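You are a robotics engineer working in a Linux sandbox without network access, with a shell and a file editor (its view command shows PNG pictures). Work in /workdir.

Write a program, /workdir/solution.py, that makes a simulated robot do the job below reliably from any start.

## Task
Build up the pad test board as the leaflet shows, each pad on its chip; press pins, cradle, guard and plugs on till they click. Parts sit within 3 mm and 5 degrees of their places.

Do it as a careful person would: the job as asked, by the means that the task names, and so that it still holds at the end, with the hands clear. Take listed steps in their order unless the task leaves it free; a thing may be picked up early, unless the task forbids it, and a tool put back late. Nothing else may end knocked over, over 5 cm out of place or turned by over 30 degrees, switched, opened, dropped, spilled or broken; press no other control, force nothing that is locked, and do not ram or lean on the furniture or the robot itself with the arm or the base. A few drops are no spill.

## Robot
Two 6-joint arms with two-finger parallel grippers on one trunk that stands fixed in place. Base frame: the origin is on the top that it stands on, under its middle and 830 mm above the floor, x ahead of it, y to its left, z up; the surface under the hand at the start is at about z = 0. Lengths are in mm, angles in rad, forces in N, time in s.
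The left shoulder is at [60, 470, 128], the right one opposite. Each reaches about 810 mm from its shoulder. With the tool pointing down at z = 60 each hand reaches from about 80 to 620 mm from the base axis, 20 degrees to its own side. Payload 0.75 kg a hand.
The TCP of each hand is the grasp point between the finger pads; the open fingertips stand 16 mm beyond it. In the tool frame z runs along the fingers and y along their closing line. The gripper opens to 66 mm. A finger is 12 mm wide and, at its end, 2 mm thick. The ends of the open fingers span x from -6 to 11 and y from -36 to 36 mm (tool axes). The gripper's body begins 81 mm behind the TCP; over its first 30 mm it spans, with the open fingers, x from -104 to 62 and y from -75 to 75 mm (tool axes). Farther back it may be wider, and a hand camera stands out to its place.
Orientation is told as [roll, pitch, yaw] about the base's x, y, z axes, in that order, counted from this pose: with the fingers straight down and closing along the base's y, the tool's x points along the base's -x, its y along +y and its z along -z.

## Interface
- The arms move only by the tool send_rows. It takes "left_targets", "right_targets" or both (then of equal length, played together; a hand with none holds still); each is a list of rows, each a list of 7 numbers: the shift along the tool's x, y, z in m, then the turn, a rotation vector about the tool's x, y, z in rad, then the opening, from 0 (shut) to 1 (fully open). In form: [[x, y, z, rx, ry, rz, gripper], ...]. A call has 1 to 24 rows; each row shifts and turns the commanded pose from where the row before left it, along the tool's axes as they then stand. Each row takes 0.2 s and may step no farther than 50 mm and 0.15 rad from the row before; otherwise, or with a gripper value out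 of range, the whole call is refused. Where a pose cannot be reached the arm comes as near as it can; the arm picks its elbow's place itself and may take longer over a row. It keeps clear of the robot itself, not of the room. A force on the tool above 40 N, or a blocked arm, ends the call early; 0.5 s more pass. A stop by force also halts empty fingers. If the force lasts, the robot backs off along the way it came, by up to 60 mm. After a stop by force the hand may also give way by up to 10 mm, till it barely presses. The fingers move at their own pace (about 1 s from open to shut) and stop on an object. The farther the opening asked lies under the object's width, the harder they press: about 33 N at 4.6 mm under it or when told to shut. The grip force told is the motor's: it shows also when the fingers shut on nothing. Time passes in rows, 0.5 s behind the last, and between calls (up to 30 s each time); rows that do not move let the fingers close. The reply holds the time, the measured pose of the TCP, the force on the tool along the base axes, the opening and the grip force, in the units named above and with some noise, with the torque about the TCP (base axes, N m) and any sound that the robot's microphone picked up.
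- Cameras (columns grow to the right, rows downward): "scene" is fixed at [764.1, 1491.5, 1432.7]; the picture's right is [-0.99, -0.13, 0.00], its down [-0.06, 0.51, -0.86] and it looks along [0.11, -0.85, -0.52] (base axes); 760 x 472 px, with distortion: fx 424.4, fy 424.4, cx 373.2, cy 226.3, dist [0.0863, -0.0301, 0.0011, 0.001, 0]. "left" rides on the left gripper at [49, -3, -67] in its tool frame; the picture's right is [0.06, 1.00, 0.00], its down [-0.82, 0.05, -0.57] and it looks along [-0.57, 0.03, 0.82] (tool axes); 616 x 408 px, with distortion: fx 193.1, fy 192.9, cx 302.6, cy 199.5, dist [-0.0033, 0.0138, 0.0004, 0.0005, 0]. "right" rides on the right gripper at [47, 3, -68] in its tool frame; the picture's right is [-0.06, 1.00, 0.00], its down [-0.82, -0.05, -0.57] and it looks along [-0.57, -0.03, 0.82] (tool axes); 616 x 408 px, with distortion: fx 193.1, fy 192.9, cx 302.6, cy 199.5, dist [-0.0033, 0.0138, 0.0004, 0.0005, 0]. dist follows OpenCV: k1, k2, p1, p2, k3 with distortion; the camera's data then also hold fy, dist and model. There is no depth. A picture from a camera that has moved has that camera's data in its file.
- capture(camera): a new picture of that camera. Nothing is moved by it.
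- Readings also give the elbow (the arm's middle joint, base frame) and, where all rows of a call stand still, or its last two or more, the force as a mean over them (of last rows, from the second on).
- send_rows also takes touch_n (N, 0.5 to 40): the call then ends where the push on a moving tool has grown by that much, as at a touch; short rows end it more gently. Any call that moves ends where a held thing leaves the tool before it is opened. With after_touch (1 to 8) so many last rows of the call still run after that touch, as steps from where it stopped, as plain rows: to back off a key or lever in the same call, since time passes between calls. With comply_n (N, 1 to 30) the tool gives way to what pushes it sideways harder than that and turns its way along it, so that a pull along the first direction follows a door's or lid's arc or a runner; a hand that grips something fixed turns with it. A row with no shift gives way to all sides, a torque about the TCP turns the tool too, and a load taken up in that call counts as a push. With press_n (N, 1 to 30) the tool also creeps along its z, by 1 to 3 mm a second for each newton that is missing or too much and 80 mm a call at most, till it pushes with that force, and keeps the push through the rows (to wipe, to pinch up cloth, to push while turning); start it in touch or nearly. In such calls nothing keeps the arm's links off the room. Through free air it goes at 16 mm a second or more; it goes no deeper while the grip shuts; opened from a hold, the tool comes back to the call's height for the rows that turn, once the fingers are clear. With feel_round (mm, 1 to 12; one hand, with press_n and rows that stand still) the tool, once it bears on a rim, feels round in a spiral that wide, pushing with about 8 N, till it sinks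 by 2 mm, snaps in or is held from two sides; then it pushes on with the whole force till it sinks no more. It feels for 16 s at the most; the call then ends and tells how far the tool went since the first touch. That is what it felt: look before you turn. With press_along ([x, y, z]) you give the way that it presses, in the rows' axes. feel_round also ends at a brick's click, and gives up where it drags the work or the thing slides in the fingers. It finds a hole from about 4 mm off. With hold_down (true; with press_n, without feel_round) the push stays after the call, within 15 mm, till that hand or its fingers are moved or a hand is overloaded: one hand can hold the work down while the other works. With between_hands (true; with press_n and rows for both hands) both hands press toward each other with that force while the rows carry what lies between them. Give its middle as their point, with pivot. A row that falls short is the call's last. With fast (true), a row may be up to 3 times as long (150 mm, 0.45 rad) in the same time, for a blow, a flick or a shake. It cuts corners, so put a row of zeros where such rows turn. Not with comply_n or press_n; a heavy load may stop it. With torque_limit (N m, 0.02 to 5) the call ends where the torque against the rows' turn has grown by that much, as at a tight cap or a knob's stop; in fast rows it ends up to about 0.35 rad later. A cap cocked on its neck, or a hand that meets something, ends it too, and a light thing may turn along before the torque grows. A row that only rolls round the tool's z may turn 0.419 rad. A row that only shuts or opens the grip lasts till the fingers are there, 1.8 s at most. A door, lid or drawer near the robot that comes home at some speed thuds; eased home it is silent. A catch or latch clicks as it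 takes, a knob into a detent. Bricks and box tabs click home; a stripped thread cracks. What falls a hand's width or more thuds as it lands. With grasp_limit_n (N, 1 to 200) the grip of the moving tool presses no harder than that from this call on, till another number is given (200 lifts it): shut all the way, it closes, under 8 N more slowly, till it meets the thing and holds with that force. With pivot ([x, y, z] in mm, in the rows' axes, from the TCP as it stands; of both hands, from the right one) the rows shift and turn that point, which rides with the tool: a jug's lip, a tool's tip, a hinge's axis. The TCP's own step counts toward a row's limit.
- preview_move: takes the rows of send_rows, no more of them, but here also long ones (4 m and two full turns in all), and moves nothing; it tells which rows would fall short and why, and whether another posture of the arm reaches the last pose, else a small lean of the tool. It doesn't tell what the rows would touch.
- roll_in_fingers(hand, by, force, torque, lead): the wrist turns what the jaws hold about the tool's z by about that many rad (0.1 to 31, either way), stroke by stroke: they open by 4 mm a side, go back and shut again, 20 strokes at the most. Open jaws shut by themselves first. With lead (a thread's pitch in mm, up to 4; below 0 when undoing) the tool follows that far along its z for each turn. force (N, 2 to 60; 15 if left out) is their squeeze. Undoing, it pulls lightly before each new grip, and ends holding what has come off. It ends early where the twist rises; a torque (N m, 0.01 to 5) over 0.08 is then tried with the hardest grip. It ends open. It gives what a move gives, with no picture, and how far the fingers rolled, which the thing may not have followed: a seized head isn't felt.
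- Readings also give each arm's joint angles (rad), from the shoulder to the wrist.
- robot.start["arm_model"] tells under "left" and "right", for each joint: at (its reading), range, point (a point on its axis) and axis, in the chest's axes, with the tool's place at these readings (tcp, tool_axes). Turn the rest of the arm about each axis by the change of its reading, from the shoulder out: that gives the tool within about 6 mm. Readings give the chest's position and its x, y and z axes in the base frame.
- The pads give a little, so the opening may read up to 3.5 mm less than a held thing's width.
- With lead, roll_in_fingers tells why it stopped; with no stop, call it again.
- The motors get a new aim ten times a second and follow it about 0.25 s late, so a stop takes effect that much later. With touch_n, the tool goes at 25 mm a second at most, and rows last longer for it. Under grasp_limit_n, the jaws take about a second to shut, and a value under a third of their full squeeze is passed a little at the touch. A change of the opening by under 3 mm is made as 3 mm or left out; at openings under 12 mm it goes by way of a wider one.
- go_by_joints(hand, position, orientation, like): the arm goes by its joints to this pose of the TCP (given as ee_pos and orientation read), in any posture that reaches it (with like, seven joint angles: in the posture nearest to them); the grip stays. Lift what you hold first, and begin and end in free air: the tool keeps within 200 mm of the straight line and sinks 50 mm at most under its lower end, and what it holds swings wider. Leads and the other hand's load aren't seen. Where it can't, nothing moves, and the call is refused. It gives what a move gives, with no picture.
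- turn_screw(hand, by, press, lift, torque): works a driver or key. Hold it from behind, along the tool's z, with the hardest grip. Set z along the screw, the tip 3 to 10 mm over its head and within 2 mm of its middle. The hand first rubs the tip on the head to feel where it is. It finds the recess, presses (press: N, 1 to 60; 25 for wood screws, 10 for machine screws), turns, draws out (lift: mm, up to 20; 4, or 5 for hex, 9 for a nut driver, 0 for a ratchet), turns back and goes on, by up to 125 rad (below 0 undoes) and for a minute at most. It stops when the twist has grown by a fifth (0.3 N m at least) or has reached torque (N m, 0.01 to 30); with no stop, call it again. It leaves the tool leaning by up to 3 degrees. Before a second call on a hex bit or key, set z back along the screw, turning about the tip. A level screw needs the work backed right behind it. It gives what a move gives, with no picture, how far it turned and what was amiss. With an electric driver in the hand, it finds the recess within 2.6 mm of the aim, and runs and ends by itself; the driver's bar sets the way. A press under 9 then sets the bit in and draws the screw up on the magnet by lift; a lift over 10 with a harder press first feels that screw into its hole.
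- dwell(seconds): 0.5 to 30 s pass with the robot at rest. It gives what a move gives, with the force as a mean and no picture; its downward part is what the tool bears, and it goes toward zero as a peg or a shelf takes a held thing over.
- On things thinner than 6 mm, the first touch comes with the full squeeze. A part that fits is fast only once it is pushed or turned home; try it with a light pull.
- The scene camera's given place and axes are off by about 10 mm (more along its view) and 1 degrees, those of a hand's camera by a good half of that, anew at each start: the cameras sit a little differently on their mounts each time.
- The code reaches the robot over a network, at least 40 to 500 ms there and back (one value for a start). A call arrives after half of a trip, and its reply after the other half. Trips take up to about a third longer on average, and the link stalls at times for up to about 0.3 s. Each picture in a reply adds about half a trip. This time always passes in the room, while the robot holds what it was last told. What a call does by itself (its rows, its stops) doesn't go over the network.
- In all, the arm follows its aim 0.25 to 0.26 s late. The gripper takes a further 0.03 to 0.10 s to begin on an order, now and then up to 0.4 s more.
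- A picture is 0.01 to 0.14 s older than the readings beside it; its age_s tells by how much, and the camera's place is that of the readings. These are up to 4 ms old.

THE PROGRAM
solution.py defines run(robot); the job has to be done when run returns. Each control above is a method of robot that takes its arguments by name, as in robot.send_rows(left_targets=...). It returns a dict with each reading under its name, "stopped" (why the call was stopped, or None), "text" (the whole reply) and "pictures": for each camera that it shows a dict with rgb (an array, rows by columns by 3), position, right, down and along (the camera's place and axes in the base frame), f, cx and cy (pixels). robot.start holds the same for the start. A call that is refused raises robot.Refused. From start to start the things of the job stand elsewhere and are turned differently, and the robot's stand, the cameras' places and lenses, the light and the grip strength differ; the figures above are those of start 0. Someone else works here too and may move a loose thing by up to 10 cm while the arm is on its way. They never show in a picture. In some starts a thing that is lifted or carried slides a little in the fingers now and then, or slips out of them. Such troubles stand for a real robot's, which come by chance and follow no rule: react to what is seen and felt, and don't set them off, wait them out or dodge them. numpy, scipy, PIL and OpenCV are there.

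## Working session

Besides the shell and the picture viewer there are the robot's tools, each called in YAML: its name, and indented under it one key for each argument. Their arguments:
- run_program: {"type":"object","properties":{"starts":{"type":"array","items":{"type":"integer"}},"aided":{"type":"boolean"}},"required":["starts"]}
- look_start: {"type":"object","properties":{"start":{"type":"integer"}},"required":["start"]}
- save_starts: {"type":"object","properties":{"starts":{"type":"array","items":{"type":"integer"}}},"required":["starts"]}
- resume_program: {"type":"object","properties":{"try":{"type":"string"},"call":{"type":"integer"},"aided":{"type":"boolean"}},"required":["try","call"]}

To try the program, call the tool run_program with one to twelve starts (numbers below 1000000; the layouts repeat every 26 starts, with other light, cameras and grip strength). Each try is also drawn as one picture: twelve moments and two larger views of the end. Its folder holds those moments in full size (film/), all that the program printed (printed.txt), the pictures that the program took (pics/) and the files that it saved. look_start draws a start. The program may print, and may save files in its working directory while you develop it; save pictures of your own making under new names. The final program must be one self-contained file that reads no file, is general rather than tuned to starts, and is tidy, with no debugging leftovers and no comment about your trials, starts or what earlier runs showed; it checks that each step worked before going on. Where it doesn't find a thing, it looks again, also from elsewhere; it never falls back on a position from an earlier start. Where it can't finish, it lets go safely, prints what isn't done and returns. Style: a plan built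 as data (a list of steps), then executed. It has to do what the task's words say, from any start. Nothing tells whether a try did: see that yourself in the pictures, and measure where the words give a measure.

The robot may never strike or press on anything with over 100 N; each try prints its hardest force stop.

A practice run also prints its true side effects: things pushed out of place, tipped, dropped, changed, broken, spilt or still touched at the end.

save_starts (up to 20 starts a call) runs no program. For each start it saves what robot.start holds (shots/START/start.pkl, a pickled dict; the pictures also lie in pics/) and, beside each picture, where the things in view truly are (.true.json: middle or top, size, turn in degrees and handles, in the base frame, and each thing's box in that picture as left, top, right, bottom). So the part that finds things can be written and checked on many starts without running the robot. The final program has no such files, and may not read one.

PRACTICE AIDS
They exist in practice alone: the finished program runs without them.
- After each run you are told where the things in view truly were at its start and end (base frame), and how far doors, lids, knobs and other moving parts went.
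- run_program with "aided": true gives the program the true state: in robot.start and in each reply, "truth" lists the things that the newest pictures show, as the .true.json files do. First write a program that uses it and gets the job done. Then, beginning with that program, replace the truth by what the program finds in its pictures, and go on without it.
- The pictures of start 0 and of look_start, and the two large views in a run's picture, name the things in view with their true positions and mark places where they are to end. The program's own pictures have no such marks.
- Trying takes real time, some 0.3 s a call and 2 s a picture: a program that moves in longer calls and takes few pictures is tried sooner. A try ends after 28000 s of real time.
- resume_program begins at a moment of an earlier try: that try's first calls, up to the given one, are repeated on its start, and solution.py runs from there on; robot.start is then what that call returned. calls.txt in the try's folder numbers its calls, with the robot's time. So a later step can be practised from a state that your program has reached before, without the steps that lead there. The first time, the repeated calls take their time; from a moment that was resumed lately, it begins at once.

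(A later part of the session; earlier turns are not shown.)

run_program:
  starts: [14,23,2,11,0,5,9,20]
  aided: true

```text
start 14: the program ran to its end; ended at 1170 s after 663 calls; force stops 0; side effects: none; picture: runs/049_start14/film.png
truly, at the start (base frame, mm): pad test board middle [248.0, 62.0, 22.0], turned -153.0 degrees; gap pad middle [221.0, 269.0, 18.0], turned -100.0 degrees; heat sink middle [294.0, 292.0, 23.0], turned -94.0 degrees; cooling fan middle [314.0, -130.0, 18.0], turned -159.0 degrees; cooling fan middle [226.0, -225.0, 18.0], turned 49.0 degrees; push pin middle [317.0, 409.0, 14.0], turned 171.0 degrees; push pin middle [393.0, 408.0, 14.0], turned -29.0 degrees; push pin middle [435.0, 263.0, 6.0], turned -177.0 degrees; fan cradle middle [222.0, -135.0, 20.0], turned -89.0 degrees; fan guard middle [219.0, -324.0, 16.0], turned -13.0 degrees; sensor plug middle [323.0, -73.0, 14.0], turned 87.0 degrees; sensor plug middle [353.0, -289.0, 14.0], turned -127.0 degrees; sensor plug middle [315.0, -373.0, 7.0], turned -110.0 degrees; fan board middle [278.0, -199.0, 13.0], turned -89.0 degrees; heat sink board middle [297.0, 321.0, 13.0], turned -100.0 degrees; test board leaflet middle [587.0, 67.0, 133.0], turned -95.0 degrees
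truly, at the end (base frame, mm): pad test board middle [261.0, 38.0, 22.0], turned -163.0 degrees; gap pad middle [299.0, 38.0, 29.0], turned 109.0 degrees; gap pad middle [265.0, 29.0, 30.0], turned -162.0 degrees; gap pad middle [230.0, 16.0, 28.0], turned -162.0 degrees; heat sink middle [71.0, 203.0, 15.0], turned -103.0 degrees; cooling fan middle [315.0, -132.0, 18.0], turned -159.0 degrees; cooling fan middle [227.0, -227.0, 18.0], turned 49.0 degrees; push pin middle [316.0, 406.0, 14.0], turned -116.0 degrees; push pin middle [391.0, 406.0, 14.0], turned -102.0 degrees; push pin middle [435.0, 263.0, 6.0], turned -177.0 degrees; fan cradle middle [223.0, -137.0, 20.0], turned -89.0 degrees; fan guard middle [221.0, -326.0, 16.0], turned -12.0 degrees; sensor plug middle [323.0, -76.0, 15.0], turned -102.0 degrees; sensor plug middle [354.0, -291.0, 15.0], turned -127.0 degrees; sensor plug middle [315.0, -373.0, 7.0], turned -110.0 degrees; table sign middle [520.0, -500.0, 55.0], turned -176.0 degrees
truly, parts that move: seventh island drawer slides from 0 (shut) to 360 (open) mm: 0 at the start, 0 to 0 on the way, 0 at the end
t where it had been
  #652 FAILED 267s
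== [] lay down what is held call 652 t=1145
  #660 ok 8s
== [18] put the leaflet back call 660 t=1158
  #660 ok 0s
== [19] take the hands away call 660 t=1158
  #663 ok 5s
not done: set the heat sink on the pads; press the first pin in; press the second pin in; press the third pin in; press the fourth pin in; press the cradle on; lay the first fan in; lay the second fan in; press the guard on; press the red plug in; press the white plug in; press the orange plug in
----------------------------------------------------------------------------------------------------------------------------------------------------------------------------------------------------------------------------------------------------------------------------------------------------------------------------------------------------------------------------------------------------------------------------------------------------------------------------------------------------------------------------------------------------------------------------------------------------------------------------------------------------------------------------------------------------------------------------------------------------------------------------------------------------------------------------------------------------------------------------------------------------------------------------------------------------------------------------------------------------------------------------------------------------------------------------------------------------------------------------------------------------------------------------------------------------------------------------------------------------------------------------------------------------------------------------------------------------------------------------------------------------------------------------------------------------------------------------------------------------------------------------------------------------------------------------------------------------------------------------------------------------------------------------------------------------------------------------------------------------------------------------------------------------------------------------------------------------------------------------------------------------------------------------------------------------------------------------------------------------------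------------------------------------------------------------

start 23: the program ran to its end; ended at 2345 s after 1112 calls; force stops 0; side effects: none; picture: runs/049_start23/film.png
truly, at the start (base frame, mm): pad test board middle [453.0, 85.0, 22.0], turned 45.0 degrees; gap pad middle [311.0, -148.0, 19.0], turned 39.0 degrees; gap pad middle [362.0, -107.0, 18.0], turned 39.0 degrees; gap pad middle [260.0, -189.0, 20.0], turned 39.0 degrees; heat sink middle [263.0, -88.0, 23.0], turned 39.0 degrees; cooling fan middle [523.0, 228.0, 18.0], turned 93.0 degrees; cooling fan middle [646.0, 433.0, 18.0], turned -126.0 degrees; push pin middle [157.0, -103.0, 14.0], turned 6.0 degrees; push pin middle [234.0, 49.0, 6.0], turned -29.0 degrees; push pin middle [296.0, 35.0, 14.0], turned -90.0 degrees; fan cradle middle [606.0, 210.0, 20.0], turned 43.0 degrees; fan guard middle [704.0, 300.0, 16.0], turned 43.0 degrees; sensor plug middle [602.0, 346.0, 14.0], turned -14.0 degrees; sensor plug middle [744.0, 210.0, 7.0], turned -109.0 degrees; sensor plug middle [486.0, 284.0, 14.0], turned -89.0 degrees; test board leaflet middle [185.0, 235.0, 133.0], turned 37.0 degrees
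truly, at the end (base frame, mm): pad test board middle [453.0, 85.0, 22.0], turned 45.0 degrees; heat sink middle [444.0, 93.0, 47.0], turned -135.0 degrees; cooling fan middle [523.0, 228.0, 18.0], turned 93.0 degrees; cooling fan middle [646.0, 433.0, 18.0], turned -126.0 degrees; push pin middle [157.0, -100.0, 14.0], turned 79.0 degrees; push pin middle [410.0, 34.0, 45.0], turned -4.0 degrees; push pin middle [504.0, 127.0, 43.0], turned -100.0 degrees; push pin middle [478.0, 153.0, 43.0], turned 28.0 degrees; fan cradle middle [606.0, 210.0, 20.0], turned 43.0 degrees; fan guard middle [704.0, 300.0, 16.0], turned 43.0 degrees; sensor plug middle [602.0, 346.0, 14.0], turned -14.0 degrees; sensor plug middle [744.0, 210.0, 7.0], turned -109.0 degrees; sensor plug middle [486.0, 284.0, 14.0], turned -89.0 degrees; test board leaflet middle [190.0, 238.0, 133.0], turned 36.0 degrees
truly, parts that move: seventh island drawer slides from 0 (shut) to 360 (open) mm: 0 at the start, 0 to 0 on the way, 0 at the end; sixth island drawer slides from 0 (shut) to 360 (open) mm: 0 at the start, 0 to 0 on the way, 0 at the end
 0.71 755 [6.24 -3.95 0.01 0.01 0 -0.2]
  #1083 way 25 [-0.96 -0.82 2.23 -0.16 1.24 -1.26]
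  #1089 gripped 2.40 [-2.5 0.2 -0.1]
  #1098 set 2.40 [-0.6 -1.7 -1.6] [4.42 0.07 3.77]
  #1110 leaflet 0.62 733 [-0.38 -1.66 -0.01 -0.03 0.01 -0.14]
  #1112 ok 57s
== [19] take the hands away call 1112 t=2345
  #1112 ok 0s
not done: press the fourth pin in; press the cradle on; lay the first fan in; lay the second fan in; press the guard on; press the red plug in; press the white plug in; press the orange plug in
--------------------------------------------------------------------------------------------------------------------------------------------------------------------------------------------------------------------------------------------------------------------------------------------------------------------------------------------------------------------------------------------------------------------------------------------------------------------------------------------------------------------------------------------------------------------------------------------------------------------------------------------------------------------------------------------------------------------------------------------------------------------------------------------------------------------------------------------------------------------------------------------------------------------------------------------------------------------------------------------------------------------------------------------------------------------------------------------------------------------------------------------------------------------------------------------------------------------------------------------------------------------------------------------------------------------------------------------------------------------------------------------------------------------------------------------------------------------------------------------------------------------------------------------------------------------------------------------------------------------------------------------------------------------------------------------------------------------------------------------------------------------------------------------------------------------------------------------------------------------------------------------------------------------------------------------------------------------------------------------------------------------------------------------------------------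--------

start 2: the program ran to its end; ended at 2948 s after 1933 calls; force stops 0; side effects: none; picture: runs/049_start2/film.png
truly, at the start (base frame, mm): pad test board middle [240.0, 20.0, 22.0], turned -90.0 degrees; gap pad middle [200.0, 273.0, 19.0], turned -90.0 degrees; gap pad middle [199.0, 208.0, 18.0], turned -90.0 degrees; gap pad middle [200.0, 338.0, 20.0], turned -90.0 degrees; heat sink middle [277.0, 273.0, 23.0], turned -90.0 degrees; cooling fan middle [272.0, -194.0, 18.0], turned 172.0 degrees; cooling fan middle [328.0, -131.0, 18.0], turned -58.0 degrees; push pin middle [302.0, 125.0, 6.0], turned 89.0 degrees; push pin middle [363.0, 414.0, 6.0], turned -54.0 degrees; push pin middle [153.0, 184.0, 12.0], turned 164.0 degrees; fan cradle middle [178.0, -151.0, 20.0], turned 41.0 degrees; fan guard middle [265.0, -380.0, 15.0], turned 25.0 degrees; sensor plug middle [190.0, -327.0, 14.0], turned 28.0 degrees; sensor plug middle [259.0, -275.0, 14.0], turned 72.0 degrees; sensor plug middle [65.0, -228.0, 7.0], turned -154.0 degrees; test board leaflet middle [523.0, 110.0, 133.0], turned -90.0 degrees
truly, at the end (base frame, mm): pad test board middle [239.0, 28.0, 22.0], turned -88.0 degrees; heat sink middle [250.0, 28.0, 47.0], turned -88.0 degrees; cooling fan middle [251.0, 6.0, 75.0], turned -179.0 degrees; cooling fan middle [250.0, 50.0, 75.0], turned 2.0 degrees; push pin middle [267.0, 95.0, 44.0], turned -102.0 degrees; push pin middle [271.0, -37.0, 44.0], turned -28.0 degrees; push pin middle [235.0, -38.0, 43.0], turned 50.0 degrees; push pin middle [231.0, 94.0, 44.0], turned 16.0 degrees; fan cradle middle [250.0, 28.0, 61.0], turned 92.0 degrees; fan guard middle [250.0, 28.0, 80.0], turned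 92.0 degrees; sensor plug middle [199.0, 67.0, 38.0], turned -118.0 degrees; sensor plug middle [200.0, 27.0, 38.0], turned 52.0 degrees; sensor plug middle [201.0, -13.0, 38.0], turned 11.0 degrees; table sign middle [470.0, -550.0, 55.0], turned -176.0 degrees; heat sink board middle [265.0, 273.0, 13.0], turned -90.0 degrees; fan board middle [260.0, -245.0, 13.0], turned -90.0 degrees
truly, parts that move: seventh island drawer slides from 0 (shut) to 360 (open) mm: 0 at the start, 0 to 0 on the way, 0 at the end; sixth island drawer slides from 0 (shut) to 360 (open) mm: 0 at the start, 0 to 0 on the way, 0 at the end
-0.63 -0.73 -0.72]
  #1905 over [0.13 0.1 0.3]
  #1914 in [0 0] 0.17 [-1.19 0.52 0.17]
  #1920 TEXT right heard: snap
  #1920 pushed -1.26 1 [-1.1 -2.2 21] [-0.61 0.4 -1.26]
  #1929 board 0.61 1693 [-0.1 -0.07 -0.05 -0.04 -0.22 -0.16]
  #1929 mounted 0.50 144 [0.03 -0.67 0.01 -0.05 -0.03 0]
  #1929 ok 113s
== [] lay down what is held call 1929 t=2933
  #1930 ok 1s
== [18] put the leaflet back call 1930 t=2935
  #1930 ok 0s
== [19] take the hands away call 1930 t=2935
  #1933 ok 3s
The board is built up.
---------------------------------------------------------------------------------------------------------------------------------------------------------------------------------------------------------------------------------------------------------------------------------------------------------------------------------------------------------------------------------------------------------------------------------------------------------------------------------------------------------------------------------------------------------------------------------------------------------------------------------------------------------------------------------------------------------------------------------------------------------------------------------------------------------------------------------------------------------------------------------------------------------------------------------------------------------------------------------------------------------------------------------------------------------------------------------------------------------------------------------------------------------------------------------------------------------------------------------------------------------------------------------------------------------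-------------------------------------------------------------------------------------------------------------------------------------------------------------------------------------------------------------------------------------------------------------------------------------------------------------------------------------------------------------------------------------------------------------------------------------------------------------------------------------------------------------------------------------------------------------------------------------------------------------------------------------------------------------------------------------------------------------------------------------------------------------

start 11: the program ran to its end; ended at 1417 s after 753 calls; force stops 0; side effects: none; picture: runs/049_start11/film.png
truly, at the start (base frame, mm): pad test board middle [357.0, 33.0, 22.0], turned 140.0 degrees; gap pad middle [219.0, -230.0, 19.0], turned 12.0 degrees; gap pad middle [283.0, -216.0, 18.0], turned 12.0 degrees; gap pad middle [156.0, -243.0, 20.0], turned 12.0 degrees; heat sink middle [204.0, -154.0, 23.0], turned 12.0 degrees; cooling fan middle [443.0, 153.0, 18.0], turned -165.0 degrees; cooling fan middle [581.0, 339.0, 18.0], turned -69.0 degrees; push pin middle [248.0, -85.0, 14.0], turned 136.0 degrees; push pin middle [90.0, -227.0, 9.0], turned 137.0 degrees; push pin middle [212.0, -75.0, 32.0], turned 12.0 degrees; push pin middle [174.0, -108.0, 14.0], turned 141.0 degrees; fan cradle middle [579.0, 73.0, 19.0], turned -98.0 degrees; fan guard middle [721.0, 210.0, 12.0], turned 53.0 degrees; sensor plug middle [492.0, 131.0, 14.0], turned 93.0 degrees; sensor plug middle [389.0, 245.0, 6.0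], turned 121.0 degrees; sensor plug middle [635.0, 268.0, 14.0], turned 16.0 degrees
truly, at the end (base frame, mm): pad test board middle [358.0, 34.0, 22.0], turned 140.0 degrees; heat sink middle [350.0, 25.0, 47.0], turned -40.0 degrees; cooling fan middle [443.0, 153.0, 18.0], turned -165.0 degrees; cooling fan middle [581.0, 339.0, 18.0], turned -69.0 degrees; push pin middle [9.0, -219.0, 6.0], turned 144.0 degrees; push pin middle [213.0, 13.0, 32.0], turned 22.0 degrees; push pin middle [160.0, -2.0, 14.0], turned -121.0 degrees; fan cradle middle [579.0, 73.0, 19.0], turned -98.0 degrees; fan guard middle [721.0, 210.0, 12.0], turned 53.0 degrees; sensor plug middle [492.0, 131.0, 14.0], turned 93.0 degrees; sensor plug middle [389.0, 245.0, 6.0], turned 121.0 degrees; sensor plug middle [635.0, 268.0, 14.0], turned 16.0 degrees; test board leaflet middle [184.0, 258.0, 137.0], turned 36.0 degrees; table sign middle [622.0, 580.0, 55.0], turned -41.0 degrees
truly, parts that move: seventh island drawer slides from 0 (shut) to 360 (open) mm: 0 at the start, 0 to 0 on the way, 0 at the end
y 25 [-0.92 -0.87 2.25 -0.21 1.22 -1.22]
  #727 gripped 2.70 [1 -2.6 4.1]
  #738 set 2.70 [1.9 -3.3 -2.9] [-1.6 0.81 0.3]
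  #751 leaflet 0.47 651 [-10 1.89 -0 -0 -0 0.06]
  #753 ok 48s
== [19] take the hands away call 753 t=1417
  #753 ok 0s
not done: press the first pin in; press the second pin in; press the third pin in; press the fourth pin in; press the cradle on; lay the first fan in; lay the second fan in; press the guard on; press the red plug in; press the white plug in; press the orange plug in
----------------------------------------------------------------------------------------------------------------------------------------------------------------------------------------------------------------------------------------------------------------------------------------------------------------------------------------------------------------------------------------------------------------------------------------------------------------------------------------------------------------------------------------------------------------------------------------------------------------------------------------------------------------------------------------------------------------------------------------------------------------------------------------------------------------------------------------------------------------------------------------------------------------------------------------------------------------------------------------------------------------------------------------------------------------------------------------------------------------------------------------------------------------------------------------------------------------------------------------------------------------------------------------------------------------------------------------------------------------------------------------------------------------------------------------------------------------------------------------------------------------------------------------------------------------------------------------------------------------------------------------------------------------------------------------------------------------------------------------------------------------------------------------------------------------------------------------------------------------------------------------------------------------------------------------------------------------------------------------------------------------------------------------------------------------------

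start 0: the program ran to its end; ended at 562 s after 304 calls; force stops 0; side effects: none; picture: runs/049_start0/film.png
truly, at the start (base frame, mm): pad test board middle [446.0, -15.0, 22.0], turned 18.0 degrees; gap pad middle [619.0, -188.0, 19.0], turned 135.0 degrees; gap pad middle [573.0, -142.0, 18.0], turned 135.0 degrees; gap pad middle [665.0, -233.0, 20.0], turned 135.0 degrees; heat sink middle [564.0, -242.0, 23.0], turned 135.0 degrees; cooling fan middle [269.0, 30.0, 18.0], turned 14.0 degrees; cooling fan middle [45.0, 150.0, 18.0], turned 79.0 degrees; push pin middle [702.0, -262.0, 14.0], turned -96.0 degrees; push pin middle [488.0, -246.0, 14.0], turned -108.0 degrees; push pin middle [427.0, -240.0, 14.0], turned -119.0 degrees; fan cradle middle [276.0, 121.0, 20.0], turned 139.0 degrees; fan guard middle [165.0, 245.0, 16.0], turned 159.0 degrees; sensor plug middle [346.0, 126.0, 14.0], turned -121.0 degrees; test board leaflet middle [199.0, -270.0, 133.0], turned 146.0 degrees; fan board middle [190.0, 122.0, 13.0], turned 139.0 degrees; heat sink board middle [573.0, -233.0, 13.0], turned 135.0 degrees
truly, at the end (base frame, mm): pad test board middle [446.0, -15.0, 22.0], turned 18.0 degrees; gap pad middle [619.0, -188.0, 19.0], turned 135.0 degrees; gap pad middle [665.0, -233.0, 20.0], turned 135.0 degrees; heat sink middle [564.0, -242.0, 23.0], turned 135.0 degrees; cooling fan middle [269.0, 30.0, 18.0], turned 14.0 degrees; cooling fan middle [45.0, 150.0, 18.0], turned 79.0 degrees; push pin middle [563.0, -349.0, 32.0], turned 135.0 degrees; push pin middle [702.0, -262.0, 14.0], turned -96.0 degrees; push pin middle [427.0, -240.0, 14.0], turned -119.0 degrees; fan cradle middle [276.0, 121.0, 20.0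], turned 139.0 degrees; fan guard middle [165.0, 245.0, 16.0], turned 159.0 degrees; sensor plug middle [119.0, 200.0, 14.0], turned 132.0 degrees; sensor plug middle [346.0, 126.0, 14.0], turned -121.0 degrees; sensor plug middle [199.0, 99.0, 14.0], turned 163.0 degrees; fan board middle [190.0, 122.0, 13.0], turned 139.0 degrees; table sign middle [-156.0, 198.0, 55.0], turned 49.0 degrees
truly, parts that move: seventh island drawer slides from 0 (shut) to 360 (open) mm: 0 at the start, 0 to 0 on the way, 0 at the end; sixth island drawer slides from 0 (shut) to 360 (open) mm: 0 at the start, 0 to 0 on the way, 0 at the end
   ~~~~~~~~^^^^^^^^^^^^^^^^^^^^^^^^
  File "solution.py", line 75, in to_twist
    return np.concatenate([t[..., :3, 3], Rotation.from_matrix(t[..., :3, :3]).as_rotvec()], -1)
                                          ~~~~~~~~~~~~~~~~~~~~^^^^^^^^^^^^^^^^
  File "scipy/spatial/transform/_rotation.pyx", line 1143, in scipy.spatial.transform._rotation.Rotation.from_matrix
ValueError: Non-positive determinant (left-handed or null coordinate frame) in rotation matrix 0: [[1. 1. 1.]
 [1. 1. 1.]
 [1. 1. 1.]].

-----------------------------------------------------------------------------------------------------------------------------------------------------------------------------------------------------------------------------------------------------------------------------------------------------------------------------------------------------------------------------------------------------------------------------------------------------------------------------------------------------------------------------------------------------------------------------------------------------------------------------------------------------------------------------------------------------------------------------------------------------------------------------------------------------------------------------------------------------------------------------------------------------------------------------------------------------------------------------------------------------------------------------------------------------------------------------------------------------------------------------------------------------------------------------------------------------------------------------------------------------------------------------------------------------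-----------------------------------------------------------------------------------------------------------------------------------------------------------------------------------------------------------------------------------------------------------------------------------------------------------------------------------------------------------------------------------------------------------------------------------------------------------------------------------------------------------------------------------------------------------------------------------------------------------------------------------------------------------------------------------------------------------------------------------------------------------------

start 5: the program ran to its end; ended at 1707 s after 1014 calls; force stops 0; side effects: none; picture: runs/049_start5/film.png
truly, at the start (base frame, mm): pad test board middle [417.0, -17.0, 22.0], turned 59.0 degrees; gap pad middle [226.0, -191.0, 19.0], turned 48.0 degrees; gap pad middle [269.0, -142.0, 18.0], turned 48.0 degrees; heat sink middle [169.0, -140.0, 23.0], turned 48.0 degrees; cooling fan middle [576.0, 269.0, 18.0], turned 126.0 degrees; cooling fan middle [496.0, 153.0, 18.0], turned -147.0 degrees; push pin middle [212.0, -21.0, 12.0], turned 22.0 degrees; fan cradle middle [590.0, 118.0, 20.0], turned 134.0 degrees; fan guard middle [733.0, 234.0, 12.0], turned 80.0 degrees; sensor plug middle [432.0, 171.0, 14.0], turned -148.0 degrees; sensor plug middle [588.0, 351.0, 14.0], turned -85.0 degrees; sensor plug middle [643.0, 261.0, 14.0], turned -154.0 degrees; test board leaflet middle [217.0, 274.0, 133.0], turned 42.0 degrees; heat sink board middle [178.0, -147.0, 13.0], turned 48.0 degrees; fan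 board middle [561.0, 231.0, 13.0], turned 46.0 degrees; seventh island drawer middle [451.0, -211.0, -171.0], slid to 0.0 (shut 0.0, open 360.0)
truly, at the end (base frame, mm): pad test board middle [417.0, -17.0, 22.0], turned 59.0 degrees; heat sink middle [406.0, -10.0, 47.0], turned 59.0 degrees; cooling fan middle [576.0, 269.0, 18.0], turned 126.0 degrees; cooling fan middle [496.0, 153.0, 18.0], turned -147.0 degrees; push pin middle [425.0, 56.0, 43.0], turned 62.0 degrees; push pin middle [388.0, -76.0, 44.0], turned -13.0 degrees; push pin middle [213.0, -21.0, 12.0], turned 22.0 degrees; push pin middle [212.0, 138.0, 6.0], turned 159.0 degrees; fan cradle middle [590.0, 118.0, 20.0], turned 134.0 degrees; fan guard middle [733.0, 234.0, 12.0], turned 80.0 degrees; sensor plug middle [432.0, 171.0, 14.0], turned -148.0 degrees; sensor plug middle [588.0, 351.0, 14.0], turned -85.0 degrees; test board leaflet middle [210.0, 282.0, 133.0], turned 41.0 degrees; table sign middle [622.0, 580.0, 55.0], turned -41.0 degrees; fan board middle [561.0, 231.0, 13.0], turned 46.0 degrees
truly, parts that move: seventh island drawer slides from 0 (shut) to 360 (open) mm: 0 at the start, 0 to 0 on the way, 0 at the end; sixth island drawer slides from 0 (shut) to 360 (open) mm: 0 at the start, 0 to 0 on the way, 0 at the end
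 0.46 0 0.02 -0.01 0.02]
  #987 way 25 [-1.22 -0.89 2.26 -0.08 1.24 -1.48]
  #991 gripped 2.70 [-2.5 -0.3 2.3]
  #1000 set 2.70 [-0.3 -1.1 4.8] [-1.59 1.89 -2.87]
  #1012 leaflet 0.72 650 [-3.22 7 -0.01 -0.03 0 0.13]
  #1014 ok 44s
== [19] take the hands away call 1014 t=1707
  #1014 ok 0s
not done: press the third pin in; press the fourth pin in; press the cradle on; lay the first fan in; lay the second fan in; press the guard on; press the red plug in; press the white plug in; press the orange plug in
-------------------------------------------------------------------------------------------------------------------------------------------------------------------------------------------------------------------------------------------------------------------------------------------------------------------------------------------------------------------------------------------------------------------------------------------------------------------------------------------------------------------------------------------------------------------------------------------------------------------------------------------------------------------------------------------------------------------------------------------------------------------------------------------------------------------------------------------------------------------------------------------------------------------------------------------------------------------------------------------------------------------------------------------------------------------------------------------------------------------------------------------------------------------------------------------------------------------------------------------------------------------------------------------------------------------------------------------------------------------------------------------------------------------------------------------------------------------------------------------------------------------------------------------------------------------------------------------------------------------------------------------------------------------------------------------------------------------------------------------------------------------------------------------------------------------------------------------------------------------------------------------------------------------------------------------------------------------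---------------------------------------------------------------------------------------------------

start 9: the program ran to its end; ended at 2475 s after 1401 calls; force stops 0; side effects: none; picture: runs/049_start9/film.png
truly, at the start (base frame, mm): pad test board middle [472.0, 71.0, 22.0], turned -21.0 degrees; gap pad middle [308.0, -124.0, 19.0], turned 45.0 degrees; gap pad middle [354.0, -78.0, 18.0], turned 45.0 degrees; gap pad middle [262.0, -170.0, 20.0], turned 45.0 degrees; heat sink middle [253.0, -69.0, 23.0], turned 45.0 degrees; cooling fan middle [704.0, 245.0, 18.0], turned -1.0 degrees; cooling fan middle [665.0, 400.0, 18.0], turned -91.0 degrees; push pin middle [262.0, 92.0, 6.0], turned -145.0 degrees; push pin middle [265.0, 17.0, 14.0], turned 12.0 degrees; push pin middle [200.0, -161.0, 14.0], turned 14.0 degrees; push pin middle [301.0, 58.0, 9.0], turned 18.0 degrees; fan cradle middle [619.0, 202.0, 20.0], turned 45.0 degrees; fan guard middle [750.0, 335.0, 16.0], turned 28.0 degrees; sensor plug middle [597.0, 309.0, 14.0], turned -12.0 degrees; sensor plug middle [685.0, 148.0, 6.0], turned 19.0 degrees; sensor plug middle [506.0, 341.0, 6.0], turned 134.0 degrees
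truly, at the end (base frame, mm): pad test board middle [472.0, 71.0, 22.0], turned -21.0 degrees; heat sink middle [477.0, 82.0, 47.0], turned 159.0 degrees; cooling fan middle [498.0, 74.0, 75.0], turned -20.0 degrees; cooling fan middle [457.0, 90.0, 75.0], turned -111.0 degrees; push pin middle [422.0, 123.0, 43.0], turned 68.0 degrees; push pin middle [409.0, 89.0, 43.0], turned -156.0 degrees; fan cradle middle [477.0, 82.0, 61.0], turned -21.0 degrees; fan guard middle [477.0, 82.0, 82.0], turned -21.0 degrees; sensor plug middle [598.0, 312.0, 15.0], turned 61.0 degrees; sensor plug middle [685.0, 148.0, 6.0], turned 19.0 degrees; sensor plug middle [506.0, 341.0, 6.0], turned 134.0 degrees; test board leaflet middle [213.0, 297.0, 133.0], turned 41.0 degrees
at is held call 1359 t=2378
  #1360 ok 1s
== [18] put the leaflet back call 1360 t=2381
  #1371 leaflet 0.68 793 [8.59 -5.2 0.01 0.02 -0 -0.17]
  #1371 way 25 [-1.33 -0.93 2.28 0.04 1.28 -1.56]
  #1378 gripped 2.70 [-3.2 -2.3 -0.2]
  #1387 set 2.70 [5.4 -1.6 7] [0.8 5 -2.87]
  #1399 leaflet 0.69 718 [-3.1 3.67 -0.01 -0.03 0 0.13]
  #1401 ok 49s
== [19] take the hands away call 1401 t=2475
  #1401 ok 0s
not done: press the guard on; press the red plug in; press the white plug in; press the orange plug in
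----------------------------------------------------------------------------------------------------------------------------------------------------------------------------------------------------------------------------------------------------------------------------------------------------------------------------------------------------------------------------------------------------------------------------------------------------------------------------------------------------------------------------------------------------------------------------------------------------------------------------------------------------------------------------------------------------------------------------------------------------------------------------------------------------------------------------------------------------------------------------------------------------------------------------------------------------------------------------------------------------------------------------------------------------------------------------------------------------------------------------------------------------------------------------------------------------------------------------------------------------------------------------------------------------------------------------------------------------------------------------------------------------------------------------------------------------------------------------------------------------------------------------------------------------------------------------------------------------------------------------------------------------------------------------------------------------------------------------------------------------------------------------------------------------------------------------------------------------------------------------------------------------------------------------------------------------------------------------------------------------------------------------------------------------------------------

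start 20: the program ran to its end; ended at 2104 s after 1444 calls; force stops 0; side effects: none; picture: runs/049_start20/film.png
truly, at the start (base frame, mm): pad test board middle [431.0, 111.0, 22.0], turned 130.0 degrees; gap pad middle [295.0, -133.0, 19.0], turned 55.0 degrees; gap pad middle [332.0, -80.0, 18.0], turned 55.0 degrees; gap pad middle [258.0, -186.0, 20.0], turned 55.0 degrees; heat sink middle [232.0, -89.0, 23.0], turned 55.0 degrees; cooling fan middle [787.0, 299.0, 18.0], turned -26.0 degrees; cooling fan middle [642.0, 334.0, 18.0], turned 45.0 degrees; push pin middle [310.0, -12.0, 14.0], turned 37.0 degrees; push pin middle [313.0, -190.0, 12.0], turned 6.0 degrees; push pin middle [292.0, -215.0, 13.0], turned -34.0 degrees; fan cradle middle [698.0, 244.0, 20.0], turned 123.0 degrees; fan guard middle [689.0, 388.0, 16.0], turned -34.0 degrees; sensor plug middle [437.0, 222.0, 7.0], turned -165.0 degrees; sensor plug middle [646.0, 102.0, 6.0], turned -93.0 degrees; test board leaflet middle [269.0, 325.0, 133.0], turned 46.0 degrees; heat sink board middle [242.0, -96.0, 13.0], turned 55.0 degrees
truly, at the end (base frame, mm): pad test board middle [435.0, 100.0, 22.0], turned 132.0 degrees; heat sink middle [426.0, 93.0, 47.0], turned 132.0 degrees; push pin middle [368.0, 129.0, 44.0], turned -111.0 degrees; fan cradle middle [426.0, 93.0, 61.0], turned 132.0 degrees; fan guard middle [426.0, 93.0, 80.0], turned -48.0 degrees; sensor plug middle [646.0, 102.0, 6.0], turned -93.0 degrees; fan board middle [626.0, 287.0, 13.0], turned 45.0 degrees; seventh island drawer middle [522.0, -140.0, -171.0], slid to 0.0 (shut 0.0, open 360.0); heat sink board middle [242.0, -96.0, 13.0], turned 55.0 degrees
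truly, parts that move: seventh island drawer slides from 0 (shut) to 360 (open) mm: 0 at the start, 0 to 0 on the way, 0 at the end
   ~~~~~~~~^^^^^^^^^^^^^^^^^^^^^^^^
  File "solution.py", line 75, in to_twist
    return np.concatenate([t[..., :3, 3], Rotation.from_matrix(t[..., :3, :3]).as_rotvec()], -1)
                                          ~~~~~~~~~~~~~~~~~~~~^^^^^^^^^^^^^^^^
  File "scipy/spatial/transform/_rotation.pyx", line 1143, in scipy.spatial.transform._rotation.Rotation.from_matrix
ValueError: Non-positive determinant (left-handed or null coordinate frame) in rotation matrix 0: [[1. 1. 1.]
 [1. 1. 1.]
 [1. 1. 1.]].

------------------------------------------------------------------------------------------------------------------------------------------------------------------------------------------------------------------------------------------------------------------------------------------------------------------------------------------------------------------------------------------------------------------------------------------------------------------------------------------------------------------------------------------------------------------------------------------------------------------------------------------------------------------------------------------------------------------------------------------------------------------------------------------------------------------------------------------------------------------------------------------------------------------------------------------------------------------------------------------------------------------------------------------------------------------------------------------------------------------------------------------------------------------------------------------------------------------------------------------------------------------------------------------------------------------------------------------------------------------------------------------------------------------------------------------------------------------------------------------------------------------------------------------------------------------------------------------------------------------------------------------------------------------------------------------------------------------------------------------------------------------------------------------------------------------------------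----------------------------------------------------------------------------------------------------------------------------------------------------------------------------------------------------------------------------------------
```

```bash
cd /workdir && ls && wc -l src/*
```

```text
build.sh
dev.py
devlib.py
ed.py
lay.py
lib0.py
old
p1.py
p2.py
p3.py
p4.py
p5.py
p6.py
p7.py
pics
runs
shots
show.py
solution.py
src
start0
t.py
t2.py
t22.py
t24.py
t3.py
t30.py
t31.py
t32.py
t4.py
v
vv.py
vw.py
x
    91 src/a_geom.py
    73 src/b_kin.py
   108 src/c_shape.py
   170 src/d_shot.py
   101 src/e_parts.py
   112 src/e_qkinds.py
   163 src/f_arm.py
    98 src/g_calib.py
   186 src/h_bench.py
   138 src/i_plan.py
   173 src/j_scene.py
   218 src/k_grasp.py
    62 src/l_moves.py
   159 src/m_survey.py
    95 src/n_stock.py
   348 src/o_mount.py
    72 src/z_plan.py
  2367 total
```

```bash
cd /workdir && ls runs | tail -12 && wc -l runs/049*/printed.txt
```

```text
045_start2
046_start11
047_start14
048_start14
049_start0
049_start11
049_start14
049_start2
049_start20
049_start23
049_start5
049_start9
    46 runs/049_start0/printed.txt
   154 runs/049_start11/printed.txt
   159 runs/049_start14/printed.txt
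   447 runs/049_start2/printed.txt
   355 runs/049_start20/printed.txt
   227 runs/049_start23/printed.txt
   209 runs/049_start5/printed.txt
   291 runs/049_start9/printed.txt
  1888 total
```

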